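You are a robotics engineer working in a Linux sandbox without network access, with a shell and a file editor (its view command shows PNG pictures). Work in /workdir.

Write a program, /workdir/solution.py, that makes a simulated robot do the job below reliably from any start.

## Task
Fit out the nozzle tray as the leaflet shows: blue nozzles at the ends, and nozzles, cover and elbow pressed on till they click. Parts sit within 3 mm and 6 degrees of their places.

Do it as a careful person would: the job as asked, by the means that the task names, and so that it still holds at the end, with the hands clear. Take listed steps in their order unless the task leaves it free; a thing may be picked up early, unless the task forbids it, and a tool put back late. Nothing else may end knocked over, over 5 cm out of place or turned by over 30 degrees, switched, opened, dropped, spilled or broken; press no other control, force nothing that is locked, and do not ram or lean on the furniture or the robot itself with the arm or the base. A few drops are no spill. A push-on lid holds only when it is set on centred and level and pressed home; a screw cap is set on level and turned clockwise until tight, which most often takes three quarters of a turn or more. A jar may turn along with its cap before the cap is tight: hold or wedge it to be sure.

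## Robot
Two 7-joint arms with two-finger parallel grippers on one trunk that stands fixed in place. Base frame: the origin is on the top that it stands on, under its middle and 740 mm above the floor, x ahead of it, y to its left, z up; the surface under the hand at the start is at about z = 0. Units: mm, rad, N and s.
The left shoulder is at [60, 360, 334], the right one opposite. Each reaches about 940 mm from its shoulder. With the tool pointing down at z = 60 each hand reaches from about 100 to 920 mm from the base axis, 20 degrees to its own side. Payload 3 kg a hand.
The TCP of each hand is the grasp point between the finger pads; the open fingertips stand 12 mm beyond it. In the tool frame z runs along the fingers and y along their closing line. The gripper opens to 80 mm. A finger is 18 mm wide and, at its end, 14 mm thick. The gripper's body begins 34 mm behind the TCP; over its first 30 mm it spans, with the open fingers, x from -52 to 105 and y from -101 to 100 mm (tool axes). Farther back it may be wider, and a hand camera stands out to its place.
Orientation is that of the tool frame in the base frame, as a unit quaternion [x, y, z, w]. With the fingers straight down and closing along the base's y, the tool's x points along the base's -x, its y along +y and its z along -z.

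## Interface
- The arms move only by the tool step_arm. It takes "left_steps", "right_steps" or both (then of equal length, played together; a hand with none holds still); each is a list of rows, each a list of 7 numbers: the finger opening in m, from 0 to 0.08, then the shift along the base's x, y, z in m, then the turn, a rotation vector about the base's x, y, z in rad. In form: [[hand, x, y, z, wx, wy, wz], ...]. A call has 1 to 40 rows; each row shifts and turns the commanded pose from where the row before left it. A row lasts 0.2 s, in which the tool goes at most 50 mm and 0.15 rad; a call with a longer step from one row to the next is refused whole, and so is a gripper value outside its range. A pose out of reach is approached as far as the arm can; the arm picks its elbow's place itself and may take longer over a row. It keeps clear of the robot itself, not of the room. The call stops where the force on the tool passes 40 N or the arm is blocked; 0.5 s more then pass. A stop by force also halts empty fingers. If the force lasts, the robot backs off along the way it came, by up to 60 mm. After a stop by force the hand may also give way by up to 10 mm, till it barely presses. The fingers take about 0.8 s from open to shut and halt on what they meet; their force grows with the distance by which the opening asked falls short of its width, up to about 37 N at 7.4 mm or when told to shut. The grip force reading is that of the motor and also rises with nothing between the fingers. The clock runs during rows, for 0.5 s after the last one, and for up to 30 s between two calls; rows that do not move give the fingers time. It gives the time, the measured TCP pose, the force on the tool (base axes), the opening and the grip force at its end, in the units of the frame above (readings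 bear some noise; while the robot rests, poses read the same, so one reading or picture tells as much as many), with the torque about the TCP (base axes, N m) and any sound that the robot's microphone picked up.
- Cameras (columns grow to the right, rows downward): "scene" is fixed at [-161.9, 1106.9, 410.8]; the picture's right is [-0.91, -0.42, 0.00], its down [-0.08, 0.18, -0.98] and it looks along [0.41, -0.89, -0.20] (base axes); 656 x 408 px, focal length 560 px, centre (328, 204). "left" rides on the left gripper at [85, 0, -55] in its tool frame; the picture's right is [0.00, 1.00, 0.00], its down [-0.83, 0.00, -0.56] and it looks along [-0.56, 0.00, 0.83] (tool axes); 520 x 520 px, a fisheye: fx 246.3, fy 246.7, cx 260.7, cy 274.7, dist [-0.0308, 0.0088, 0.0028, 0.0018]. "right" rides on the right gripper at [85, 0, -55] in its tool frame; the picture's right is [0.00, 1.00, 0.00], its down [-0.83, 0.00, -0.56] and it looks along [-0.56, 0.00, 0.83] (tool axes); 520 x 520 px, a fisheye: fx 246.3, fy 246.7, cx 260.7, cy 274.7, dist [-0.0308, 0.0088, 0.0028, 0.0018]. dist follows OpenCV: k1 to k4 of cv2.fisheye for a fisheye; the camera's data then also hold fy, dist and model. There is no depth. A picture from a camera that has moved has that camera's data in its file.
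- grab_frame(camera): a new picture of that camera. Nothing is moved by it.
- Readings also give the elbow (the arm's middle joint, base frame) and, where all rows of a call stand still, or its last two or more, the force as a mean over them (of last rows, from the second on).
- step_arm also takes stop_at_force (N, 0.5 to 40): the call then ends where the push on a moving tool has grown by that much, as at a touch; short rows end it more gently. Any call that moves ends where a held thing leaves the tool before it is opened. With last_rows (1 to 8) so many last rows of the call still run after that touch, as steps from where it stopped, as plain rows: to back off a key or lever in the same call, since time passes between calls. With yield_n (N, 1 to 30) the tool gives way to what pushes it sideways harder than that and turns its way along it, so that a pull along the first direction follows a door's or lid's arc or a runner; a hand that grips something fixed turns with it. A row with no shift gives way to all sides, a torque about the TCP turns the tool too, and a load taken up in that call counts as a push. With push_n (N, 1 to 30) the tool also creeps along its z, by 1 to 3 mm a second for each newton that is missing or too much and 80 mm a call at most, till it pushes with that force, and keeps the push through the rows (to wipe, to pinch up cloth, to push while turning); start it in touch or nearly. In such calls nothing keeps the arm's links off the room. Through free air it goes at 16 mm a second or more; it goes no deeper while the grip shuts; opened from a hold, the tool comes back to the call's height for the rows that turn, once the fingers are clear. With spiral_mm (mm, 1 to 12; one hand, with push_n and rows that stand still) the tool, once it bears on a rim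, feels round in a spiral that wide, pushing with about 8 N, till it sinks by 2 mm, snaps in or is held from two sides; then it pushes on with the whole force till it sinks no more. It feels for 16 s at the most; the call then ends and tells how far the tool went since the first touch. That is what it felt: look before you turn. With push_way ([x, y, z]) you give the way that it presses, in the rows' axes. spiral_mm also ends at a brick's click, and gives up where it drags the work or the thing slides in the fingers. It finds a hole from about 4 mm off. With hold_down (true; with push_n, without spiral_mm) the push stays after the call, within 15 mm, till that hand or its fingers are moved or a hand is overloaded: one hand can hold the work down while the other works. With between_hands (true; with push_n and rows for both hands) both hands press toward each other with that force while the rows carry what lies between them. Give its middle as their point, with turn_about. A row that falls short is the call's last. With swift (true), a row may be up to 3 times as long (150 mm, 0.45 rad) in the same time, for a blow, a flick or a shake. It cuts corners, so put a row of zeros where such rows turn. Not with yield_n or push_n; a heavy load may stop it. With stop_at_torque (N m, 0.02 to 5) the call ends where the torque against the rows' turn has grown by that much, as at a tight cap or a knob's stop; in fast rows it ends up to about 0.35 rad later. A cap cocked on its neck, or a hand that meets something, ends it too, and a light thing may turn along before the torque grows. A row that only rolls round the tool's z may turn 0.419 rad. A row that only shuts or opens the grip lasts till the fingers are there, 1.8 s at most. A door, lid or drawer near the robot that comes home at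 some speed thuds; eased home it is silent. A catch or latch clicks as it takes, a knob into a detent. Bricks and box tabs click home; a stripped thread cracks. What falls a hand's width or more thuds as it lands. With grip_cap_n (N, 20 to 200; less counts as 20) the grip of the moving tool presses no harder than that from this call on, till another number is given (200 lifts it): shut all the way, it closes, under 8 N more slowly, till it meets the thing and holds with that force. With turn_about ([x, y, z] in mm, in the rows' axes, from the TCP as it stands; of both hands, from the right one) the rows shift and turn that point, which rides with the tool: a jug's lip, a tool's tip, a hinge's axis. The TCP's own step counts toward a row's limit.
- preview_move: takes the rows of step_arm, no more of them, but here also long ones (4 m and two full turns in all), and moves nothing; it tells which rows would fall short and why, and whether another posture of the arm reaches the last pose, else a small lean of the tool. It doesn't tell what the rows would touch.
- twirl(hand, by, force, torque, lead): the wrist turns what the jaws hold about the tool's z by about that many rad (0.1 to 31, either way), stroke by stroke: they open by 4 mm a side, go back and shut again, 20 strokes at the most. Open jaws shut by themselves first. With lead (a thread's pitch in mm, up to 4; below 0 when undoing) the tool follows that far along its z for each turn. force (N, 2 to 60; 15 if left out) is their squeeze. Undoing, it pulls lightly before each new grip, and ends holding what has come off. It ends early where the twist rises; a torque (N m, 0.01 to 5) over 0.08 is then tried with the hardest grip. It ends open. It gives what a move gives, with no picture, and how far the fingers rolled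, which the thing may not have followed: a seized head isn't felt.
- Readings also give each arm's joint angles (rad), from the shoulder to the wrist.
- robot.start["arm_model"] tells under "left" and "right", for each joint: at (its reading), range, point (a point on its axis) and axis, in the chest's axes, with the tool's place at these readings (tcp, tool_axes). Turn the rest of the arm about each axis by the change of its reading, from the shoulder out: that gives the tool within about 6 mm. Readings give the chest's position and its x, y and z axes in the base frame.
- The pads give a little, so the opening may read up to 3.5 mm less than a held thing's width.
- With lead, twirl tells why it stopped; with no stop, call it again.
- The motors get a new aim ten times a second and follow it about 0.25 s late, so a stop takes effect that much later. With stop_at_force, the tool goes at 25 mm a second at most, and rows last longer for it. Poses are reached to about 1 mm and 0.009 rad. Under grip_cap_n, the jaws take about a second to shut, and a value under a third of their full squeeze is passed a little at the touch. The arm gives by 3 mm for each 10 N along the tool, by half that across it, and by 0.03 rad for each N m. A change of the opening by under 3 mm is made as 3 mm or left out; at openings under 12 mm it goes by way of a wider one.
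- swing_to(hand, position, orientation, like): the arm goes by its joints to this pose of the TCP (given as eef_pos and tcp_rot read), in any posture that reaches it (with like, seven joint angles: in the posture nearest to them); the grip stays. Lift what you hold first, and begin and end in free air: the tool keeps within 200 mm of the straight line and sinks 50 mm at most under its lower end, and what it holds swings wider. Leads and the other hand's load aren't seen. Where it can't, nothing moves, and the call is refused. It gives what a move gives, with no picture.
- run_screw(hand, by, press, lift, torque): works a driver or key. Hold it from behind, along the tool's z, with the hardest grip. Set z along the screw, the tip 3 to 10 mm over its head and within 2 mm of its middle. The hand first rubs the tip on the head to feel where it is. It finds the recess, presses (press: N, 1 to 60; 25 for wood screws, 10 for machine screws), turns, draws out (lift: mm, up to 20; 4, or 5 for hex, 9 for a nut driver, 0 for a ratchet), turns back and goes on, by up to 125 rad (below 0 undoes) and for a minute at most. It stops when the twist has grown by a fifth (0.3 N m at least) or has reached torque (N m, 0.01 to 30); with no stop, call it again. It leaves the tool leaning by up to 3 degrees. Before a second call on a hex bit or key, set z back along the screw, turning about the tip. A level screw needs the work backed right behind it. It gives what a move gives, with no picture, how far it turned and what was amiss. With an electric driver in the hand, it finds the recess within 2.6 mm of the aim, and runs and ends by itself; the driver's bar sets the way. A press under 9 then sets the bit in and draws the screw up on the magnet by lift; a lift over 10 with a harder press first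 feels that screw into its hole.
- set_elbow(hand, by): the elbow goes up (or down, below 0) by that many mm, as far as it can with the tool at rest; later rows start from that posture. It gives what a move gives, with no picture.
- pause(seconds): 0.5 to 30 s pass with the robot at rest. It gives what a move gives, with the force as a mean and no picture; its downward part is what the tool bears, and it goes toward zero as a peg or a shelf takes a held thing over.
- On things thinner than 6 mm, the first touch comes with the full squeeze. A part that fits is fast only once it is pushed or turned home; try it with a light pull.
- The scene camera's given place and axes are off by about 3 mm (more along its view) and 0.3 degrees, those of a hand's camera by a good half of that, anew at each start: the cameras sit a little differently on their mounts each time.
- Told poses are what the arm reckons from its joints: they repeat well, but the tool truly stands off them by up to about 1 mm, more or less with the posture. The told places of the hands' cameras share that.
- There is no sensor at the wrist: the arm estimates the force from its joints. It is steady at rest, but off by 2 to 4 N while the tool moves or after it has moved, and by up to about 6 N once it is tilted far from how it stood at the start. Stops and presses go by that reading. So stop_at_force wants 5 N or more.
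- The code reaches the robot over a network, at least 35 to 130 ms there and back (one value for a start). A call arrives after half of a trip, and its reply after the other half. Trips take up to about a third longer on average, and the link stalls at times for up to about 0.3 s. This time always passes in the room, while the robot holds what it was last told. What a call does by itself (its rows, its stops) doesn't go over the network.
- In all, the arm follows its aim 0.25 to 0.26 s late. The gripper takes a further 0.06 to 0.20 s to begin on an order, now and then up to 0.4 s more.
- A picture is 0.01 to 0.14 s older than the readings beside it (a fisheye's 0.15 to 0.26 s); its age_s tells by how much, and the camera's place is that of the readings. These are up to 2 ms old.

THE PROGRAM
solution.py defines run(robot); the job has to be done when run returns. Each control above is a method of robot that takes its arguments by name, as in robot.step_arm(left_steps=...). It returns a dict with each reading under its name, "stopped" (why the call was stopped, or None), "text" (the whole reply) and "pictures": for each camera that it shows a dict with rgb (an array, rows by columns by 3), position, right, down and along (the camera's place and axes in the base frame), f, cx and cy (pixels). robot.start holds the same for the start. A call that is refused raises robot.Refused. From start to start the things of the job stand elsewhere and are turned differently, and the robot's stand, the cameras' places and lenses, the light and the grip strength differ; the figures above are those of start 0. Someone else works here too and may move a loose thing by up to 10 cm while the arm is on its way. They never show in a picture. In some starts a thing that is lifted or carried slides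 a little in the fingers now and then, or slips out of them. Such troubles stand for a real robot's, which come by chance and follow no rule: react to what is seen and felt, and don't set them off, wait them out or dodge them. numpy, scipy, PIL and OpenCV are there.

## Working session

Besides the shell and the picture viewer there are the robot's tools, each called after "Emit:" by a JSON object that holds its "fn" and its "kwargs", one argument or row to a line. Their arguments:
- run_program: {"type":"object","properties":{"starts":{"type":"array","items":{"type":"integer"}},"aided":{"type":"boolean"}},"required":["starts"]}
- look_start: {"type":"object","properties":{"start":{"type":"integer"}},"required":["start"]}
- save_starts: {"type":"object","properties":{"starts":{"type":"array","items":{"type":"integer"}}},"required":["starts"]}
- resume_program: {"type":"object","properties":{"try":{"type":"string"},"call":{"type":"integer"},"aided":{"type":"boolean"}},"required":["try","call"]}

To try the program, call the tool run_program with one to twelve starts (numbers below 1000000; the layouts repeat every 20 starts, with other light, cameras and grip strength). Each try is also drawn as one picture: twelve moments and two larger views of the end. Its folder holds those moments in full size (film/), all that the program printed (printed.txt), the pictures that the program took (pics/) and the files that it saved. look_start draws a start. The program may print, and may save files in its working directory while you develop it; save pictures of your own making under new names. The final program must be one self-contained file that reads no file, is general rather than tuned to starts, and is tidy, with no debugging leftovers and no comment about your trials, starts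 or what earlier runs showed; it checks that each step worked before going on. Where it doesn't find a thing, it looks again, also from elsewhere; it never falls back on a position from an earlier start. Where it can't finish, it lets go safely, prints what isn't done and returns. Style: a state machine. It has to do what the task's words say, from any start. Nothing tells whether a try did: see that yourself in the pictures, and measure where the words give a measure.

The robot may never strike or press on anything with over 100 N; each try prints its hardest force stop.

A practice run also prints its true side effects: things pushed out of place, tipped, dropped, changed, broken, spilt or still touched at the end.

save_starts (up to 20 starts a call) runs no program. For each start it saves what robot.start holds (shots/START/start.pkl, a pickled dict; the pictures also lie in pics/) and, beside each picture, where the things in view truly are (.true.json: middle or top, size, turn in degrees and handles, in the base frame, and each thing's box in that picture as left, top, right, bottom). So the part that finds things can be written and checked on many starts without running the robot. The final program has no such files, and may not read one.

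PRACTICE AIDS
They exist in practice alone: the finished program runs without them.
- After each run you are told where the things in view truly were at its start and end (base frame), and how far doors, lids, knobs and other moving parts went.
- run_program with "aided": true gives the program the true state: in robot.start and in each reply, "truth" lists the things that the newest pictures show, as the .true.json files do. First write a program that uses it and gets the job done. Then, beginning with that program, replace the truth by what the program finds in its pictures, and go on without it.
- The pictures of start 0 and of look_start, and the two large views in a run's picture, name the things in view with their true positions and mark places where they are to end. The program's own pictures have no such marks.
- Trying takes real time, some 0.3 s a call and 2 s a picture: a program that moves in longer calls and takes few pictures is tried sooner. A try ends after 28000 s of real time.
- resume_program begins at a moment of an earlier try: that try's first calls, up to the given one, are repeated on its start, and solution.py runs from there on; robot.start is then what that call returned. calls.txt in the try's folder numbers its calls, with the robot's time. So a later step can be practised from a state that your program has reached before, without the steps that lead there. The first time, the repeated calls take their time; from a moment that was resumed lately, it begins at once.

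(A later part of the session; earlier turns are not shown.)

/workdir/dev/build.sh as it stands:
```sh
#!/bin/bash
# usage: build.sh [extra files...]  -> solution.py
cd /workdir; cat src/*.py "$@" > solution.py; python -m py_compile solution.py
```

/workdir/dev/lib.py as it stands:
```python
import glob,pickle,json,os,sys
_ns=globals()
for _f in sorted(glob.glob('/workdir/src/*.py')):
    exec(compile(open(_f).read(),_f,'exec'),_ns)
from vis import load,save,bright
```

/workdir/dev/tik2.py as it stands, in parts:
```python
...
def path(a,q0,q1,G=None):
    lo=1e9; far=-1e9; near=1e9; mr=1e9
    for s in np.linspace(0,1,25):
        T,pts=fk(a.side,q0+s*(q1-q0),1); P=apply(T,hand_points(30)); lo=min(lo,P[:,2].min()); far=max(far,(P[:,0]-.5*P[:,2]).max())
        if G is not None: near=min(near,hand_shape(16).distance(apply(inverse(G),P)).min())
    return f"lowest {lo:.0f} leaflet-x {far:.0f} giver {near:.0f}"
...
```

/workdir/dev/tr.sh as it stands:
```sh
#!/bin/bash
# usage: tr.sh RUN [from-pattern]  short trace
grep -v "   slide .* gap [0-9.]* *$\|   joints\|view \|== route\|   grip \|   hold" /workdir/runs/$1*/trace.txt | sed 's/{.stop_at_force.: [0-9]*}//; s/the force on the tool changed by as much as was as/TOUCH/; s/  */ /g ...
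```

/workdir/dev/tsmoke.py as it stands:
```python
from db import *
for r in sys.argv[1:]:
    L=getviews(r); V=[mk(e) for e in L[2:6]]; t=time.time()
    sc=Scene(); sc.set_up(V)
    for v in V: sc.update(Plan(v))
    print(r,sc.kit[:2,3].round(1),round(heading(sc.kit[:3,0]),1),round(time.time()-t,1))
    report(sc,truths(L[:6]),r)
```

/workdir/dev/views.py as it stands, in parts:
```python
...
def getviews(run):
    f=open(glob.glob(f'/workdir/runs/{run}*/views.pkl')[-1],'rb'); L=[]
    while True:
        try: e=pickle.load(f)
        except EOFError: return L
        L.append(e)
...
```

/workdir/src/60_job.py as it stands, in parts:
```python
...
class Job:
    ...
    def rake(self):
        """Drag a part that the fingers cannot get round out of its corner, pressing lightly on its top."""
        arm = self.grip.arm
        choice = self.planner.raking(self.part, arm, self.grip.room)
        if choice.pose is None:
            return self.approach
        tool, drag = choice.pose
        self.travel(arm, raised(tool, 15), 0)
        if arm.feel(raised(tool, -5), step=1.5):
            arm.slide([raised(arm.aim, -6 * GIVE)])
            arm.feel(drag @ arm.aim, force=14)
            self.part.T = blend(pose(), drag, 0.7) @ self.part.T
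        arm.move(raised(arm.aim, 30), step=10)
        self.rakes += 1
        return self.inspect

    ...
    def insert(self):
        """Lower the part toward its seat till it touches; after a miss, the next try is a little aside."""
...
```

```bash
cd /workdir; dev/tr.sh 056_start39 | head -64 | cut -c1-170
```

```text
== inspect [white nozzle] t=549.0 call=255
 fit inspect drip sup 0.94 at [252.1 -231.9 41.6] d [-0.3 -1.2 -0.4] ERR [1.1 -0.3 -0.3] tilt 86.8/88 yaw -102.8/-112.0
 part [248.7 -231.1 42.2] up=False sc=0.78 grip left cost 23.2 w8.0 o20 at [265.4 -234.9 47.4] yaw 167 lean 15 room -1.5 cpu 4.9
== make_room [white nozzle] t=562.3 call=259
 part [248.7 -231.1 42.2] up=False sc=0.78 grip left cost 23.2 w8.0 o20 at [265.4 -234.9 47.4] yaw 167 lean 15 room -1.5 cpu 0.0
== rake [white nozzle] t=562.3 call=259
 feel left at [243.6 -229.9 61.5] goal [243.7 -230. 59.1] F [-1.3, -0.2, 4.2] gap 0.0 
== inspect [white nozzle] t=577.9 call=262
 fit inspect drip sup 0.93 at [251.4 -232. 41.5] d [-0.8 -0.1 -0.5] ERR [0.5 -0.3 -0.3] tilt 86.3/90 yaw -102.9/-103.0
 part [248.3 -231.2 41.9] up=False sc=0.78 grip left cost 23.1 w8.0 o20 at [265. -235. 47.4] yaw 167 lean 15 room -1.5 cpu 5.5
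== make_room [white nozzle] t=581.1 call=264
 part [248.3 -231.2 41.9] up=False sc=0.78 grip left cost 23.1 w8.0 o20 at [265. -235. 47.4] yaw 167 lean 15 room -1.5 cpu 0.0
== rake [white nozzle] t=581.1 call=264
 feel left at [248.5 -231. 61.7] goal [248.1 -230.1 58.7] F [-0.6, -1.3, 3.3] gap 0.0 
== inspect [white nozzle] t=597.0 call=267
 fit inspect drip sup 0.88 at [251.6 -231.9 41.1] d [-0.1 0.1 -0.7] ERR [0.7 -0.3 -0.7] tilt 85.9/88 yaw -102.9/-112.0
 part [248.6 -231.2 41.8] up=False sc=0.74 grip left cost 23.2 w8.0 o20 at [265.4 -234.9 47.7] yaw 167 lean 15 room -1.5 cpu 5.7
== make_room [white nozzle] t=600.2 call=269
 part [248.6 -231.2 41.8] up=False sc=0.74 grip left cost 23.2 w8.0 o20 at [265.4 -234.9 47.7] yaw 167 lean 15 room -1.5 cpu 0.0
== rake [white nozzle] t=600.2 call=269
 feel left at [247.9 -234. 61.5] goal [247.7 -232.5 58.5] F [0.4, -0.5, 5.3] gap 0.0 
== inspect [white nozzle] t=615.2 call=272
 fit inspect drip sup 0.94 at [251.4 -231.6 41.4] d [-0.8 0.4 -0.4] ERR [0.5 0.1 -0.5] tilt 88.2/90 yaw -102.9/-103.0
 part [248. -230.8 42. ] up=False sc=0.77 grip left cost 23.1 w8.0 o20 at [264.8 -234.6 47.7] yaw 167 lean 15 room -1.5 cpu 5.5
== make_room [white nozzle] t=617.6 call=274
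 part [248. -230.8 42. ] up=False sc=0.77 grip left cost 23.1 w8.0 o20 at [264.8 -234.6 47.7] yaw 167 lean 15 room -1.5 cpu 0.0
== approach [white nozzle] t=617.6 call=274
 fit approach drip sup 0.92 at [253. -232.2 42. ] d [0.5 -0.5 -0.1] ERR [2.1 -0.6 -0. ] tilt 89.4/90 yaw -103.0/-103.0
== pick [white nozzle] t=625.9 call=276
 feel left at [266.8 -236. 71.6] goal [266.2 -235.3 47.6] F [1.6, 0.1, 1.4] gap 20.0 TOUCH 
 !! Trouble the fingers met something 24 mm early
== recover [white nozzle] t=628.9 call=278
== choose [white nozzle] t=631.7 call=280
 part [249.5 -231.4 42. ] up=False sc=0.77 grip left cost 23.2 w8.0 o20 at [266.2 -235.3 47.6] yaw 167 lean 15 room -1.5 cpu 12.1
== inspect [white nozzle] t=631.7 call=280
 fit inspect drip sup 0.86 at [252. -232.1 41.3] d [-1. 0.2 -0.6] ERR [1.1 -0.4 -0.7] tilt 89.3/88 yaw -102.8/-112.0
 part [248.6 -231.3 41.8] up=False sc=0.75 grip left cost 23.2 w8.0 o20 at [265.4 -235. 47.8] yaw 167 lean 15 room -1.5 cpu 7.3
== make_room [white nozzle] t=646.6 call=282
 part [248.6 -231.3 41.8] up=False sc=0.75 grip left cost 23.2 w8.0 o20 at [265.4 -235. 47.8] yaw 167 lean 15 room -1.5 cpu 0.0
== rake [white nozzle] t=646.6 call=282
 feel left at [248.9 -231. 61.6] goal [248.3 -230.1 58.5] F [-0.5, 0.6, 0.2] gap 0.0 TOUCH 
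 feel left at [242.1 -217.4 61.6] goal [240.3 -216.2 59.8] F [2.3, -0.4, 2.6] gap 0.0 
== inspect [white nozzle] t=667.7 call=287
 fit inspect drip sup 0.54 at [245.9 -222.4 42.8] d [-0.6 -0.1 0.9] ERR [3. -0.8 0.7] tilt 91.0/90 yaw -102.3/-103.0
 part [240.4 -221.3 41.9] up=False sc=0.76 grip left cost 18.4 w8.0 o15 at [257.7 -225.2 50. ] yaw 167 lean 15 room 0.8 cpu 5.7
== make_room [white nozzle] t=670.9 call=289
 part [240.4 -221.3 41.9] up=False sc=0.76 grip left cost 18.4 w8.0 o15 at [257.7 -225.2 50. ] yaw 167 lean 15 room 0.8 cpu 0.0
== approach [white nozzle] t=670.9 call=289
 fit approach drip sup 0.80 at [245.6 -222. 41.8] d [0.8 0.3 -0.1] ERR [2.7 -0.4 -0.2] tilt 89.7/90 yaw -102.7/-103.0
== pick [white nozzle] t=679.5 call=291
 feel left at [259.2 -225.4 49.7] goal [259.4 -225.1 49.9] F [1.4, -0.4, 0.1] gap 15.1 
 fit lifted_end nozzle tray sup 0.90 at [252.6 -110.5 -0.1] d [-0.9 0.1 -0.1] ERR [2.2 -0.5 -0.1] tilt 0.5/0 yaw -90.1/-90.0
 fit lifted_end nozzle tray sup 0.82 at [248.6 -111. -1.6] d [-0.4 0.5 -0.1] ERR [-1.5 -1. -1.6] tilt 0.2/0 yaw -90.0/-90.0
== lay_down [white nozzle] t=690.5 call=299
 feel left at [424.6 38.4 28.3] goal [424.7 38.5 27. ] F [-0.9, -1.6, 0.4] gap 6.7 TOUCH 
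== choose [white nozzle] t=701.3 call=303
 part [440.2 30.3 20. ] up=False sc=1.00 grip right cost 1.3 w8.0 o20 at [426.5 37.6 25.9] yaw -28 lean 0 room 3.9 cpu 2.4
== inspect [white nozzle] t=701.3 call=303
 fit inspect drip sup 0.87 at [439. 33.5 17.8] d [2. 1.5 -2.2] ERR [0.7 1.1 -2.2] tilt 89.9/90 yaw 62.5/63.0
 part [442. 31.9 19. ] up=False sc=0.85 grip right cost 3.8 w8.0 o20 at [428.2 39.1 25. ] yaw -28 lean 0 room 3.0 cpu 2.6
== approach [white nozzle] t=712.1 call=306
 fit approach drip sup 0.87 at [439.7 33.3 19.2] d [-0. 0.2 0.1] ERR [1.3 0.9 -0.8] tilt 90.1/90 yaw 62.6/63.0
== pick [white nozzle] t=716.7 call=308
 feel right at [429.2 39.4 25.9] goal [429. 38.8 25.2] F [0.4, 0.5, -1.1] gap 19.7 
```

```bash
cd /workdir; sed -i 's/if arm.feel(raised(tool, -5), step=1.5):/if arm.feel(raised(tool, -9), step=1.5):/' src/60_job.py; dev/build.sh dev/trace.py; cd dev; python tsmoke.py 051_start25 2>&1 | tail -3
```

```text
051_start25 [ 250.  -110.8] -89.7 27.5
051_start25 BAD li 0.81 [ 3.2 -0.7 -3.6] tilt 3; co 0.91; wh 0.90; wh 0.84; bl 0.77; wh 0.76; wh 0.83; bl 0.76; co 0.84; el 0.71; FALSE cover [402. 557.  16.] 0.62
```

Emit:
{"fn": "run_program", "kwargs": {
  "starts": [63,72,75,79],
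  "aided": false
}}

```text
start 63: the program ran to its end; ended at 790 s after 438 calls; force stops 0; side effects: none; picture: runs/057_start63/film.png
truly, at the start (base frame, mm): tray liner middle [440.0, 80.0, 30.0], turned -90.0 degrees; splash cone middle [330.0, -259.0, 23.0], turned -105.0 degrees; white drip nozzle middle [367.0, 232.0, 20.0], turned -21.0 degrees; white drip nozzle middle [340.0, 112.0, 28.0], turned -90.0 degrees; blue drip nozzle middle [340.0, 156.0, 28.0], turned -90.0 degrees; white drip nozzle middle [367.0, 69.0, 20.0], turned 160.0 degrees; white drip nozzle middle [340.0, -20.0, 28.0], turned -90.0 degrees; blue drip nozzle middle [340.0, 24.0, 28.0], turned -90.0 degrees; tray cover middle [468.0, -248.0, 25.0], turned -87.0 degrees; feed elbow middle [390.0, -420.0, 20.0], turned -85.0 degrees; tray leaflet middle [623.0, -105.0, 133.0], turned -89.0 degrees
truly, at the end (base frame, mm): tray cover middle [251.0, -111.0, 65.0], turned 90.0 degrees; feed elbow middle [250.0, -121.0, 83.0], turned -91.0 degrees
white nozzle: it is not where it was seen
The tray is fitted out.

start 72: the program ran to its end; ended at 978 s after 508 calls; force stops 0; side effects: none; picture: runs/057_start72/film.png
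truly, at the start (base frame, mm): tray liner middle [440.0, 80.0, 30.0], turned -90.0 degrees; splash cone middle [326.0, -263.0, 23.0], turned 93.0 degrees; white drip nozzle middle [340.0, 200.0, 28.0], turned -90.0 degrees; white drip nozzle middle [340.0, 112.0, 28.0], turned -90.0 degrees; blue drip nozzle middle [369.0, 171.0, 20.0], turned -178.0 degrees; white drip nozzle middle [365.0, 67.0, 20.0], turned -120.0 degrees; white drip nozzle middle [380.0, -2.0, 20.0], turned -63.0 degrees; blue drip nozzle middle [340.0, 24.0, 28.0], turned -90.0 degrees; tray cover middle [440.0, -300.0, 25.0], turned -90.0 degrees; feed elbow middle [337.0, -445.0, 20.0], turned -121.0 degrees; tray leaflet middle [615.0, -104.0, 133.0], turned -91.0 degrees; tray kit board middle [335.0, -110.0, 16.0], turned -90.0 degrees; nozzle tray middle [250.0, -110.0, 35.0], turned -90.0 degrees
truly, at the end (base frame, mm): tray cover middle [251.0, -111.0, 65.0], turned -90.0 degrees; feed elbow middle [251.0, -121.0, 83.0], turned -90.0 degrees
elbow: it is not under the hand
elbow: the right arm was halted: stopped in row 3 (right hand): the held thing left the tool; the commanded pose is now the measured one
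The tray is fitted out.

start 75: the program ran to its end; ended at 799 s after 462 calls; force stops 0; side effects: none; picture: runs/057_start75/film.png
truly, at the start (base frame, mm): tray liner middle [440.0, 80.0, 30.0], turned -90.0 degrees; splash cone middle [340.0, -123.0, 23.0], turned 92.0 degrees; white drip nozzle middle [355.0, 238.0, 20.0], turned 83.0 degrees; white drip nozzle middle [380.0, 115.0, 20.0], turned -152.0 degrees; blue drip nozzle middle [378.0, 162.0, 20.0], turned -56.0 degrees; white drip nozzle middle [340.0, 68.0, 28.0], turned -90.0 degrees; white drip nozzle middle [327.0, -79.0, 20.0], turned 176.0 degrees; blue drip nozzle middle [340.0, 24.0, 28.0], turned -90.0 degrees; tray cover middle [440.0, -300.0, 25.0], turned -90.0 degrees; feed elbow middle [335.0, -350.0, 31.0], turned -90.0 degrees; tray leaflet middle [621.0, -159.0, 133.0], turned -93.0 degrees; tray kit board middle [335.0, -110.0, 16.0], turned -90.0 degrees; nozzle tray middle [250.0, -110.0, 35.0], turned -90.0 degrees
truly, at the end (base frame, mm): tray cover middle [251.0, -111.0, 65.0], turned -90.0 degrees; feed elbow middle [250.0, -121.0, 83.0], turned -91.0 degrees
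The tray is fitted out.

start 79: the program ran to its end; ended at 1056 s after 481 calls; force stops 2, the hardest at 55 N; side effects: none; picture: runs/057_start79/film.png
truly, at the start (base frame, mm): tray liner middle [440.0, 80.0, 30.0], turned -90.0 degrees; splash cone middle [332.0, -193.0, 23.0], turned -156.0 degrees; white drip nozzle middle [347.0, 241.0, 20.0], turned -74.0 degrees; white drip nozzle middle [340.0, 112.0, 28.0], turned -90.0 degrees; blue drip nozzle middle [374.0, 137.0, 20.0], turned 60.0 degrees; white drip nozzle middle [388.0, 76.0, 20.0], turned -19.0 degrees; white drip nozzle middle [359.0, -79.0, 20.0], turned -41.0 degrees; blue drip nozzle middle [380.0, 28.0, 20.0], turned 55.0 degrees; tray cover middle [440.0, -300.0, 25.0], turned -90.0 degrees; feed elbow middle [384.0, -352.0, 20.0], turned -85.0 degrees; tray leaflet middle [614.0, -61.0, 133.0], turned -90.0 degrees; tray kit board middle [335.0, -110.0, 16.0], turned -90.0 degrees; nozzle tray middle [250.0, -110.0, 35.0], turned -90.0 degrees
truly, at the end (base frame, mm): tray liner middle [250.0, -105.0, 43.0], turned 90.0 degrees; splash cone middle [332.0, -193.0, 23.0], turned -156.0 degrees; white drip nozzle middle [251.0, -184.0, 39.0], turned 111.0 degrees; white drip nozzle middle [251.0, -24.0, 42.0], turned -45.0 degrees; blue drip nozzle middle [251.0, -8.0, 47.0], turned -72.0 degrees; white drip nozzle middle [251.0, -140.0, 39.0], turned 108.0 degrees; white drip nozzle middle [251.0, -68.0, 41.0], turned 109.0 degrees; blue drip nozzle middle [251.0, 20.0, 43.0], turned 68.0 degrees; tray cover middle [440.0, -300.0, 25.0], turned -90.0 degrees; feed elbow middle [384.0, -352.0, 21.0], turned -85.0 degrees
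blue nozzle: the right arm was halted: stopped in row 3 (right hand): the held thing left the tool; the commanded pose is now the measured one
blue nozzle: it has landed 7 mm above its seat and 0 mm beside it
blue nozzle: it does not sit in its seat
blue nozzle: the right arm was halted: stopped in row 5 (right hand): the force on the tool passed its limit at 55 N (the readings are from after the stop); the commanded pose is now the measured one
blue nozzle: it has slipped out of the fingers
blue nozzle: the fingers closed to 14.1 mm, not on 8 mm
blue nozzle: the fingers met something 26 mm early
blue nozzle: the fingers met something 23 mm early
blue nozzle: the fingers met something 24 mm early
blue nozzle: the fingers met something 24 mm early
blue nozzle: the fingers met something 23 mm early
blue nozzle: the fingers met something 26 mm early
blue nozzle: the fingers met something 27 mm early
blue nozzle: the fingers met something 26 mm early
blue nozzle: the fingers met something 27 mm early
Not done: blue nozzle, cone, cover, elbow
```

```bash
cd /workdir; dev/tr.sh 057_start79 | awk '/blue nozzle/{f=1} f' | cut -c1-170 | grep -n "" | sed -n 1,150p
```

```text
1:== choose [blue nozzle] t=453.6 call=244
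2: part [376.6 29.1 19.7] up=False sc=0.82 grip left cost 1.5 w8.0 o20 at [385.5 41.9 25.4] yaw -125 lean 0 room 3.4 cpu 2.1
3:== inspect [blue nozzle] t=453.6 call=244
4: fit inspect drip sup 0.83 at [380.5 32.5 18.7] d [1.9 0.5 -1. ]
5: part [378.6 29.9 19.9] up=False sc=0.79 grip left cost 1.1 w8.0 o20 at [387.6 42.6 26. ] yaw -125 lean 0 room 3.9 cpu 1.4
6:== approach [blue nozzle] t=458.1 call=246
7: fit approach drip sup 0.90 at [380.1 32. 19.7] d [-0. 0. -0.3]
8:== pick [blue nozzle] t=461.2 call=248
9: feel left at [387.4 42. 26.6] goal [387. 41.8 25.8] F [0.0, 1.5, 0.3] gap 19.9 
10:== hand_over [blue nozzle] t=467.9 call=252
11: swing right [-0.3 -0.6 -0.4 2.7 -0.3 1. -0.5] -> [-1.3 1. 1.9 2.6 -0.7 0.5 1.1] err [-0.2 0.1 0.1]
12: fit hand_over drip sup 0.71 at [408.6 46.9 138.5] d [-0.3 -0.8 0.3]
13: feel right at [408.6 33.1 152.7] goal [408.5 33. 152.9] F [-1.1, 0.1, 0.1] gap 31.7 
14: swing left [-0.6 -0.9 1.2 2.6 0.9 1.2 -1.6] -> [0.6 -0.4 0. 2.6 0. 0.9 -0.9] err [-0.4 0.3 0.3]
15:== present [blue nozzle] t=498.6 call=267
16: slide right at [374. 36.1 146.8] goal [241.4 48.1 122. ] F [1.1, -0.6, -0.3] gap 0.0 thud the held thing left the tool; the commanded pose i 
17: !! Trouble the right arm was halted: stopped in row 3 (right hand): the held thing left the tool; the commanded pose is now the measured one
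18:== recover [blue nozzle] t=499.9 call=268
19:== choose [blue nozzle] t=502.6 call=270
20: part [378. 29.1 19.6] up=False sc=0.79 grip left cost 1.1 w8.0 o20 at [387. 41.8 25.8] yaw -125 lean 0 room 3.8 cpu 0.0
21:== search [blue nozzle] t=502.6 call=270
22:== choose [blue nozzle] t=510.1 call=273
23: part [372.9 138. 19.5] up=False sc=0.80 grip left cost 3.7 w8.0 o15 at [381. 151.3 25.9] yaw -121 lean 0 room 3.0 cpu 2.8
24:== inspect [blue nozzle] t=510.1 call=273
25: fit inspect drip sup 0.86 at [374.3 141.5 20.1] d [-0.4 0.4 0.5]
26: part [372.4 138.4 20.1] up=False sc=0.85 grip left cost 3.6 w8.0 o15 at [380.4 151.8 26. ] yaw -121 lean 0 room 3.0 cpu 2.6
27:== approach [blue nozzle] t=520.2 call=275
28: fit approach drip sup 0.89 at [373.6 141.3 19.9] d [-0.6 -0.2 -0.2]
29:== pick [blue nozzle] t=524.5 call=277
30: feel left at [379.9 151.4 26.3] goal [379.8 151.5 25.9] F [0.8, -1.3, 0.4] gap 14.6 
31:== hand_over [blue nozzle] t=531.3 call=281
32: swing right [-0.3 -0.6 -0.4 2.7 -0.3 1. -0.5] -> [-1.3 1. 1.9 2.6 -0.6 0.5 1. ] err [0.3 -0.1 0. ]
33: fit hand_over drip sup 0.75 at [408.4 47.2 138. ] d [-0.5 -1. 0.3]
34: feel right at [407.9 33.5 151.9] goal [408.3 33.3 152.3] F [-0.8, -2.1, -0.2] gap 31.9 
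35: swing left [-0.3 -0.6 0.9 2.6 0.6 1. -1.4] -> [0.6 -0.4 0. 2.6 0. 0.9 -0.9] err [0.3 -0.1 0.3]
36:== present [blue nozzle] t=561.0 call=296
37: fit find_in_hand drip sup 0.71 at [241.8 47.3 101.2] d [0. 0.1 0.5]
38: fit find_in_hand drip sup 0.71 at [241.8 47.1 101.2] d [0. -0.2 -0. ]
39: fit find_seat liner sup 0.92 at [249.6 -112.2 33.9] d [-0.8 -0.4 -0.1]
40: fit find_seat None sup 0.93 at [248.8 -111.6 0. ] d [-0.8 0.6 0.1]
41: feel right at [249.4 10.7 73.2] goal [249.7 11.8 72.9] F [0.1, 0.5, 2.2] gap 14.6 
42: fit find_in_hand drip sup 0.76 at [249.8 11.2 54.1] d [-0. 0. 0.1]
43: fit find_in_hand drip sup 0.77 at [249.7 11.4 53.9] d [-0.1 0.3 -0.1]
44: fit find_seat liner sup 0.77 at [250.2 -112.4 34.4] d [-0.1 -0.6 0.4]
45: fit find_seat None sup 0.72 at [249.3 -111.7 0.2] d [-0.9 0.7 -0.3]
46:== insert [blue nozzle] t=569.3 call=301
47: feel right at [249.7 11. 60.1] goal [250.1 11.7 52.3] F [0.3, 0.5, 0.2] gap 14.6 TOUCH 
48:== wring [blue nozzle] t=573.5 call=303
49: push right at [249.9 11.3 60.1] goal [250. 11.6 58.1] F [0.5, 0.7, 7.9] gap 14.6 
50: push right at [250.1 12. 60.1] goal [250. 11.6 56.1] F [-2.2, -0.4, 13.5] gap 14.6 
51: push right at [250. 12.4 60. ] goal [250. 11.6 54.1] F [-0.8, -0.6, 20.0] gap 14.6 
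52: push right at [249.7 11.5 60.1] goal [250. 11.6 58.9] F [0.0, 1.2, 4.4] gap 14.6 
53: fit find_in_hand drip sup 0.68 at [250. 11.6 41.4] d [-0. -0. 0.1]
54: fit find_in_hand drip sup 0.73 at [250.5 9.7 42.5] d [0.1 -0.3 0.1]
55:== push_home [blue nozzle] t=578.2 call=308
56: push right at [249.8 11.4 60.1] goal [250. 11.6 56.9] F [-1.7, -0.1, 11.1] gap 14.6 
57: push right at [249.8 11.5 60.1] goal [250. 11.6 54.9] F [-2.3, -1.5, 18.0] gap 14.6 
58: push right at [249.8 11.7 60.1] goal [250. 11.6 52.9] F [-3.0, -2.6, 24.5] gap 14.6 
59: push right at [250. 11.5 60.1] goal [250. 11.6 59.1] F [-0.8, 1.4, 4.3] gap 14.6 
60: fit find_in_hand drip sup 0.62 at [250.2 11.8 41.3] d [0. 0. 0.1]
61: fit find_in_hand drip sup 0.74 at [250.8 9.7 42.5] d [0.2 -0.4 0.1]
62: !! Trouble it has landed 7 mm above its seat and 0 mm beside it
63:== recover [blue nozzle] t=583.4 call=313
64: fit lifted_end nozzle tray sup 0.90 at [248.9 -115.3 2.9] d [0.1 -0.5 -0.1]
65: feel right at [250.7 11.4 60.3] goal [250.2 11.4 60. ] F [0.5, 3.1, 2.6] gap 14.6 
66:== release [blue nozzle] t=587.7 call=316
67:== press [blue nozzle] t=590.4 call=318
68: feel right at [250.5 11.7 62.4] goal [250. 12.1 61.4] F [-0.5, -0.2, 1.7] gap 0.0 
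69: push right at [250.5 11.8 62.2] goal [250. 12.1 59.4] F [-1.0, -1.4, 6.3] gap 0.0 
70: push right at [250.6 12. 61.9] goal [250. 12.1 57.4] F [-1.3, -3.7, 13.2] gap 0.0 
71: push right at [250.7 12.2 61.7] goal [250. 12.1 55.4] F [0.2, -4.1, 19.3] gap 0.0 
72: push right at [250.9 12.4 61.6] goal [250. 12.1 53.4] F [-0.9, -3.6, 26.1] gap 0.0 
73: push right at [251.2 12.6 61.4] goal [250. 12.1 51.4] F [-0.7, -7.4, 33.6] gap 0.0 
74: push right at [250.8 13.1 62.4] goal [250. 12.1 49.4] F [-0.4, -0.7, 5.5] gap 0.2 the force on the tool passed its limit at 43 N (th 
75: push right at [250.8 13.1 62.3] goal [250.8 13.1 62.9] F [-0.6, -0.8, 5.2] gap 0.2 
76: push right at [250.8 13.2 62.2] goal [250.8 13.1 60.9] F [0.0, -2.1, 8.0] gap 0.2 
77: push right at [250.8 13.3 62. ] goal [250.8 13.1 58.9] F [-0.5, -3.9, 15.1] gap 0.4 
78: push right at [250.9 12.8 62.3] goal [250.8 13.1 62.2] F [-1.2, -0.4, 6.2] gap 0.2 
79:== check_tray [blue nozzle] t=608.0 call=331
80: fit lifted_end nozzle tray sup 0.94 at [249.2 -110.4 0.5] d [0.3 -0.1 0.5]
81:== check [blue nozzle] t=609.5 call=333
82: fit check drip sup 0.36 at [247.3 13.6 34.3] d [-0.7 -0.5 -0.1]
83: !! Trouble it does not sit in its seat
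84:== recover [blue nozzle] t=611.1 call=335
85:== choose [blue nozzle] t=614.2 call=337
86: part [247.2 13.6 37.9] up=True sc=1.00 grip left cost 12.9 w16.0 o28 at [247.3 13.6 54.3] yaw -90 lean 0 room -0.8 cpu 2.2
87:== inspect [blue nozzle] t=614.2 call=337
88: swing right [-1. 0.6 2.1 2.5 -0.6 1. -0.3] -> [1.1 -0.3 0. 2.6 0. 0.9 -0.7] err [0.1 0.3 0.5]
89: fit inspect drip sup 0.33 at [246.5 13.7 34.3] d [-0.8 0.1 0. ]
90: part [245.4 22.3 43.5] up=False sc=0.76 grip right cost 10.0 M w24.1 o36 at [235.4 26.4 51.5] yaw -180 lean 0 room 3.5 cpu 4.9
91:== approach [blue nozzle] t=631.4 call=342
92: fit approach drip sup 0.84 at [246.6 18.8 42.5] d [0. -0.3 0.2]
93:== pick [blue nozzle] t=648.1 call=345
94: feel right at [233.8 25.3 52.7] goal [234.5 25.3 51.8] F [-0.9, 0.5, 2.0] gap 35.9 
95: fit lifted_end nozzle tray sup 0.66 at [247.6 -108.8 3.8] d [-1.3 0.8 -0.7]
96: fit lifted_end nozzle tray sup 0.43 at [248.3 -113.4 9.6] d [0.9 0.6 0.6]
97:== lay_down [blue nozzle] t=663.3 call=353
98: slide right at [264.1 24.3 130.6] goal [432.8 -61.7 45.3] F [-1.0, -0.7, 2.1] gap 18.1 the force on the tool passed its limit at 55 N (th 
99: !! Trouble the right arm was halted: stopped in row 5 (right hand): the force on the tool passed its limit at 55 N (the readings are from after the stop); the commanded 
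100:== recover [blue nozzle] t=665.2 call=354
101:== lay_down [blue nozzle] t=666.6 call=355
102: !! Trouble it has slipped out of the fingers
103:== recover [blue nozzle] t=670.5 call=356
104:== choose [blue nozzle] t=673.5 call=358
105: part [244.5 21.5 43.7] up=False sc=0.76 grip right cost 10.0 M w24.1 o36 at [234.5 25.3 51.8] yaw -179 lean 0 room 2.8 cpu 0.0
106:== search [blue nozzle] t=673.5 call=358
107:== choose [blue nozzle] t=676.5 call=360
108: part [393.3 39.3 28.7] up=False sc=0.80 grip right cost 9.3 w8.0 o20 at [394.1 34.7 48.8] yaw 101 lean 15 room 3.3 cpu 0.8
109:== inspect [blue nozzle] t=676.5 call=360
110: fit inspect drip sup 0.79 at [393.9 34. 41. ] d [0.4 -4. 9. ]
111: part [393.5 35.2 26.5] up=False sc=0.80 grip right cost 11.8 w8.0 o20 at [393.4 35.4 47.8] yaw 111 lean 15 room 5.3 cpu 9.0
112:== approach [blue nozzle] t=682.5 call=362
113: fit approach drip sup 0.59 at [393.5 37. 30.1] d [-0. 0.1 0.1]
114:== pick [blue nozzle] t=693.3 call=364
115: feel right at [393.7 37.2 48.1] goal [393.5 37.3 47.9] F [-0.2, -0.1, 0.2] gap 19.6 
116: !! Trouble the fingers closed to 14.1 mm, not on 8 mm
117:== recover [blue nozzle] t=698.5 call=367
118:== choose [blue nozzle] t=701.4 call=369
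119: part [393.4 37.3 26.6] up=False sc=0.80 grip right cost 11.7 w8.0 o20 at [393.4 37.3 47.9] yaw 113 lean 15 room 5.2 cpu 6.3
120:== inspect [blue nozzle] t=701.4 call=369
121: fit inspect drip sup 0.79 at [394.9 35.1 36.5] d [1.3 -1.9 6.4]
122: part [393.9 35.5 26.5] up=True sc=0.76 grip left cost 0.2 w16.0 o28 at [395.3 34.4 42.8] yaw -45 lean 6 room 6.0 cpu 2.0
123:== approach [blue nozzle] t=709.3 call=371
124: fit approach drip sup 0.61 at [396.9 35.6 22.6] d [0.3 -0.2 -0.3]
125:== pick [blue nozzle] t=720.0 call=374
126: feel left at [398.6 34.7 42.7] goal [398.4 34.2 42.5] F [0.7, 1.9, 0.7] gap 27.9 
127:== present [blue nozzle] t=726.7 call=378
128: fit find_in_hand drip sup 0.60 at [240.5 -19.8 102.2] d [-0.4 0.1 0.1]
129: fit find_in_hand drip sup 0.67 at [240.1 -20.8 102. ] d [-0.2 -0.2 -0.2]
130: fit find_seat liner sup 0.52 at [249.3 -109.5 34.2] d [-0.1 0.3 0.2]
131: fit find_seat None sup 0.38 at [249.3 -109.4 0.2] d [-0. 0. -0.]
132: feel left at [249.7 14.5 74.4] goal [249.4 14.8 74.3] F [0.3, 1.4, 1.5] gap 15.0 
133: fit find_in_hand drip sup 0.62 at [249.5 14.4 54.6] d [0.1 -0. -0. ]
134: fit find_in_hand drip sup 0.67 at [249.4 14. 54.7] d [0. 0.3 0. ]
135: fit find_seat liner sup 0.40 at [249.3 -109.6 34.2] d [-0. 0.2 0.2]
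136: fit find_seat None sup 0.27 at [249.3 -109.4 0.5] d [-0. 0.2 0.3]
137:== insert [blue nozzle] t=734.3 call=383
138: feel left at [250.3 15.5 66.1] goal [249.8 16.2 53.4] F [-0.1, 1.5, 1.6] gap 15.0 TOUCH 
139:== wring [blue nozzle] t=738.3 call=385
140: push left at [250.2 15.8 65.1] goal [249.8 16.1 64.1] F [-0.1, 1.2, 5.1] gap 15.0 
141: push left at [250.2 15.7 63.6] goal [249.8 16.1 62.1] F [0.4, 3.3, 7.6] gap 15.0 
142: push left at [250.3 15.4 62.4] goal [249.8 16.1 60.1] F [-0.4, 3.9, 11.1] gap 15.0 
143: push left at [250.2 15.5 61.1] goal [249.8 16.1 58.1] F [0.0, 3.0, 9.1] gap 15.0 
144: push left at [250.2 15.4 59.2] goal [249.8 16.1 56.1] F [0.7, 2.2, 9.4] gap 15.0 snap 
145: push left at [250.2 15.5 59.2] goal [249.8 16.1 57.7] F [1.7, -0.3, 6.8] gap 15.0 
146: fit find_in_hand drip sup 0.56 at [249.9 15.3 39. ] d [0. -0. 0.1]
147: fit find_in_hand drip sup 0.52 at [249.9 14.9 39.2] d [0.1 0.1 0.1]
148:== push_home [blue nozzle] t=745.7 call=392
149:== release [blue nozzle] t=745.7 call=392
150:== press [blue nozzle] t=749.3 call=394
```

```bash
cd /workdir; grep -n "view\|^==\|hold " runs/057_start79/trace.txt | awk '/call=296/{f=1} f' | head -48 | cut -c1-150; cat dev/sheet.py | head -30
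```

```text
498:== route [blue nozzle] t=561.0 call=296
499:== present [blue nozzle] t=561.0 call=296
501:   view 52 right measure tool [241.8  46.9 120.2] aimerr [ 0.3 -0.6 -0.8]
504:   hold [-0.4 -0.1 19. ] change [-0.1 -0.  -0.5] [ 0.  -0.1 -0. ]
509:   view 53 right measure tool [249.9  10.8  73. ] aimerr [ 0.2 -1.   0.1]
512:   hold [-0.4 -0.  18.9] change [-0.   0.  -0.1] [ 0.  -0.1 -0.1]
515:== insert [blue nozzle] t=569.3 call=301
518:== wring [blue nozzle] t=573.5 call=303
523:   view 54 right wring tool [250.   11.3  60.2] aimerr [ 0.  -0.3  1.2]
526:   hold [-0.4  0.  18.8] change [ 0.   0.  -0.1] [ 0.  0. -0.]
527:== push_home [blue nozzle] t=578.2 call=308
532:   view 55 right push_home tool [250.2  11.4  60. ] aimerr [ 0.2 -0.2  0.9]
535:   hold [-0.4 -0.  18.7] change [ 0.  -0.  -0.1] [-0. -0.  0.]
537:== recover [blue nozzle] t=583.4 call=313
539:   view 56 right draw_up tool [250.8  11.2  67.7] aimerr [ 0.4 -0.1 -0.2]
542:== release [blue nozzle] t=587.7 call=316
545:== press [blue nozzle] t=590.4 call=318
559:== check_tray [blue nozzle] t=608.0 call=331
561:   view 57 right check_tray tool [250.   11.2 100. ] aimerr [ 0.  -0.4  0. ]
563:== check [blue nozzle] t=609.5 call=333
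565:   view 58 right check tool [250.   11.2 100. ] aimerr [ 0.  -0.4  0. ]
568:== recover [blue nozzle] t=611.1 call=335
571:== choose [blue nozzle] t=614.2 call=337
573:== inspect [blue nozzle] t=614.2 call=337
578:   view 59 left inspect tool [247.1 -47.1 103.7] aimerr [-0.  -0.5 -0.6]
581:== approach [blue nozzle] t=631.4 call=342
584:   view 60 right approach tool [235.4  26.2  95. ] aimerr [-0.  -0.1  0.6]
586:== pick [blue nozzle] t=648.1 call=345
591:   view 61 right draw_up tool [232.9  26.9  61.8] aimerr [-0.3  0.2  0.7]
594:   view 62 right draw_up tool [232.8  26.8  70.9] aimerr [-0.4  0.2  0.6]
597:== route [blue nozzle] t=663.3 call=353
598:== lay_down [blue nozzle] t=663.3 call=353
602:== recover [blue nozzle] t=665.2 call=354
604:== route [blue nozzle] t=666.6 call=355
605:== lay_down [blue nozzle] t=666.6 call=355
608:== recover [blue nozzle] t=670.5 call=356
611:== choose [blue nozzle] t=673.5 call=358
613:== search [blue nozzle] t=673.5 call=358
615:   view 63 right look_over tool [493.2 -61.8 189.8] aimerr [ 0.2 -0.  -0.1]
616:== choose [blue nozzle] t=676.5 call=360
618:== inspect [blue nozzle] t=676.5 call=360
620:   view 64 right inspect tool [383.   97.6 105.4] aimerr [ 0.3 -0.6  0.4]
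623:== approach [blue nozzle] t=682.5 call=362
625:   view 65 right approach tool [393.6  35.1  90.3] aimerr [ 0.1 -0.3  0.3]
627:== pick [blue nozzle] t=693.3 call=364
632:== recover [blue nozzle] t=698.5 call=367
635:== choose [blue nozzle] t=701.4 call=369
637:== inspect [blue nozzle] t=701.4 call=369
import sys; sys.path.insert(0,'/workdir/dev')
from lib import *
def show(v): return (255*np.clip(v.rgb*.8,0,1)**.8).astype(np.uint8)
def sheet(ims,n=3,name='a.png'):
    ims=list(ims)
    while len(ims)%n: ims.append(ims[0]*0)
    save(name,np.vstack([np.hstack(ims[i:i+n]) for i in range(0,len(ims),n)]))
def getlog(s):
    f=sorted(glob.glob(f'/workdir/runs/*_start{s}/log.pkl'))[-1]; log=pickle.load(open(f,'rb')); M={}
    for e in log:
        if e['side'] not in M or M[e['side']] is None: M[e['side']]=calibrate_mount(View(e['pic'],e['gap']))
    for e in log:
        e['view']=View(e['pic'],e['gap']); e['view'].set_mount(M[e['side']] if M[e['side']] is not None else MOUNT)
    return log
if __name__=='__main__':
    log=getlog(int(sys.argv[1])); ims=[]
    for i in map(int,sys.argv[2:]):
        im=show(log[i]['view']); cv2.putText(im,f"{i} {log[i]['label']}",(5,15),0,.5,(255,255,0),1); ims.append(im)
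    sheet(ims)
```

```bash
cd /workdir/dev; python views.py 057_start79 53 54 56 57 61 62
```

```text
(no output)
```

View /workdir/v/a.png

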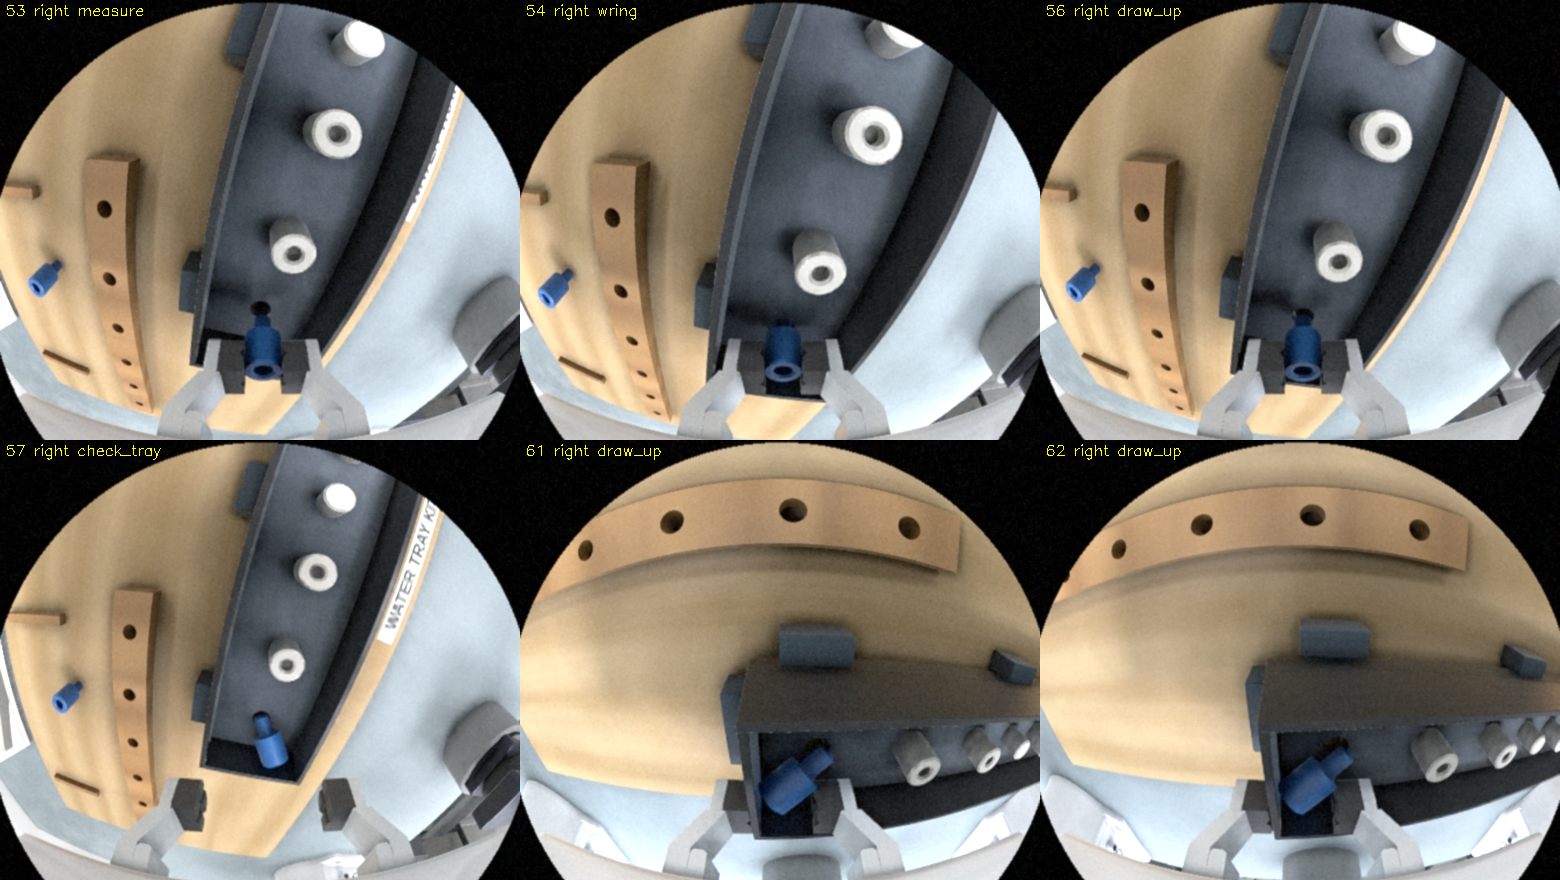

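```bash
cd /workdir; dev/tr.sh 057_start79 | awk '/blue nozzle/{f=1} f' | cut -c1-150 | sed -n 150,182p; grep -c "draw_up tool" runs/*/trace.txt | grep -v ":0" | tr '\n' ' '; grep -h "fit lifted_end" runs/05[1-7]*/trace.txt | wc -l
```

```text
== press [blue nozzle] t=749.3 call=394
 feel left at [249.4 13.5 70.5] goal [249.2 14.5 61.2] F [1.0, 0.9, 1.8] gap 0.0 TOUCH 
 push left at [249.6 13.7 70.4] goal [249.2 14.5 68.5] F [-0.8, 0.9, 7.3] gap 0.0 
 push left at [249.5 13.3 70. ] goal [249.2 14.5 66.5] F [-1.0, 3.4, 13.1] gap 0.0 
 push left at [249.1 13.4 69.5] goal [249.2 14.5 64.5] F [-1.0, 3.0, 16.1] gap 0.0 
 push left at [249.3 13.7 69.6] goal [249.2 14.5 68.2] F [-1.0, -0.2, 7.5] gap 0.0 
== check_tray [blue nozzle] t=758.2 call=401
 fit lifted_end nozzle tray sup 0.70 at [250.5 -106.1 1.8] d [0.1 -1.1 0.3]
 fit lifted_end nozzle tray sup 0.56 at [250.6 -108.4 0.9] d [0.2 -0.7 -0.6]
== check [blue nozzle] t=761.2 call=405
 fit check drip sup 0.55 at [249.6 13.9 34.2] d [0.5 0.3 -0.1]
== choose [blue nozzle] t=763.0 call=407
 part [218.2 -15. 27.5] up=True sc=0.56 grip left cost 22.2 w16.0 o28 at [226.3 -14.4 41.7] yaw -179 lean 30 room -3.9 cpu 0.9
== inspect [blue nozzle] t=763.0 call=407
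 fit inspect drip sup 0.20 at [217. -14.3 22.8] d [0.6 0.8 -1.6]
 part [218.2 -15. 27.5] up=True sc=0.56 grip left cost 22.2 w16.0 o28 at [226.3 -14.4 41.7] yaw -179 lean 30 room -3.9 cpu 0.7
== choose [blue nozzle] t=767.3 call=409
 part [250.6 -9.4 42.8] up=False sc=0.84 grip right cost 20.2 M w32.2 o39 at [250.6 -9.4 48.7] yaw 90 lean 0 room -0.3 cpu 9.3
== inspect [blue nozzle] t=767.3 call=409
 fit inspect drip sup 0.82 at [252.1 -9.8 45.2] d [-1.9 -1.4 2.6]
 part [248.7 -10.5 43.3] up=False sc=0.83 grip right cost 22.3 M w31.7 o44 at [250.2 -12.5 49.3] yaw 140 lean 0 room -0.9 cpu 10.0
== make_room [blue nozzle] t=789.6 call=412
 part [248.7 -10.5 43.3] up=False sc=0.83 grip right cost 22.3 M w31.7 o44 at [250.2 -12.5 49.3] yaw 140 lean 0 room -0.9 cpu 0.0
== rake [blue nozzle] t=789.6 call=412
== approach [blue nozzle] t=789.6 call=412
 fit approach drip sup 0.63 at [250.7 -8.2 43.5] d [0.1 -0.4 0.2]
== pick [blue nozzle] t=802.7 call=414
 feel right at [248.4 -11. 75.2] goal [248.8 -11.3 49.5] F [0.0, -0.4, 2.4] gap 44.1 TOUCH 
 !! Trouble the fingers met something 26 mm early
== recover [blue nozzle] t=805.4 call=416
== choose [blue nozzle] t=808.1 call=418
 part [247.3 -9.3 43.5] up=False sc=0.83 grip right cost 20.6 M w32.2 o44 at [247.2 -9.3 52.5] yaw 90 lean 0 room -0.6 cpu 9.2
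== inspect [blue nozzle] t=808.1 call=418
runs/049_start25/trace.txt:1 runs/049_start26/trace.txt:1 runs/049_start31/trace.txt:3 runs/051_start25/trace.txt:4 runs/051_start30/trace.txt:2 runs/051_start31/trace.txt:4 runs/054_start32/trace.txt:8 runs/054_start34/trace.txt:3 runs/054_start35/trace.txt:8 runs/054_start39/trace.txt:2 runs/056_start39/trace.txt:2 runs/057_start79/trace.txt:3 147
```

```bash
cd /workdir; for r in runs/04[789]* runs/05*; do f=$r/trace.txt; echo "$(basename $r) ins $(grep -c '== insert' $f) wring $(grep -c '== wring' $f) landed $(grep -c 'has landed' $f) reseat $(grep -c '== reseat' $f)"; done | awk '{i+=$3;w+=$5;l+=$7;r+=$9; if($7+$9>0) print} END{print i,w,l,r}'; grep -h "has landed" runs/04[789]*/trace.txt runs/05*/trace.txt | sort | uniq -c; python - <<'EOF'
import sys; sys.path.insert(0,'/workdir/dev')
from lib import *
L=getviews('054_start34'); e=[e for e in L if e['label']=='present'][4]; print(e['truth'][:3])
EOF
cat dev/ttray.py
```

```text
047_start23 ins 9 wring 3 landed 2 reseat 0
047_start24 ins 11 wring 4 landed 1 reseat 0
047_start58 ins 13 wring 2 landed 3 reseat 0
048_start23 ins 2 wring 1 landed 0 reseat 10
051_start25 ins 11 wring 8 landed 1 reseat 1
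057_start72 ins 10 wring 8 landed 0 reseat 1
057_start79 ins 7 wring 6 landed 1 reseat 0
169 97 8 12
      1    !! Trouble it has landed 4 mm above its seat and 1 mm beside it
      1    !! Trouble it has landed 4 mm above its seat and 2 mm beside it
      1    !! Trouble it has landed 7 mm above its seat and 0 mm beside it
      1    !! Trouble it has landed 8 mm above its seat and 1 mm beside it
      1    !! Trouble it has landed 9 mm above its seat and 0 mm beside it
      1    !! Trouble it has landed 9 mm above its seat and 1 mm beside it
      2    !! Trouble it has landed 9 mm above its seat and 2 mm beside it
from views import *
class J(Job):
    def __init__(s): pass
n=0
for run in sys.argv[1:]:
  for d in sorted(glob.glob(f'/workdir/runs/{run}*')):
    r=d.split('/')[-1]
    for i,e in enumerate(getviews(r)):
        if e['label'] in('check','wring','push_home','draw_up') and e['truth'] and not (e['hold'] is not None and KINDS[e['part'][0]].plate):
            v=mk(e); k=KINDS[e['part'][0]]; j=J(); j.scene=Scene(); j.scene.kit=e['kit']; j.scene.tray=Thing(EMPTY_TRAY,e['tray'])
            j.scene.fitted=[Thing(KINDS[n],T) for n,T in e['fitted']]; j.part=Thing(k,e['part'][1]); j.hold=e['hold']; j.holder=e['hold'] is not None
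            if e['label']=='check' and run<'049': j.scene.fitted.append(j.part)
            res=j.lifted_end(v); tr=[t['centre'] for t in e['truth'] if 'nozzle tray' in t['name']]; n+=1
            if res!=0 or tr and tr[0][2]>35.5: print(r,i,e['label'],k.name,res,tr)
print(n)Traceback (most recent call last):
  File "<stdin>", line 3, in <module>
NameError: name 'getviews' is not defined
```

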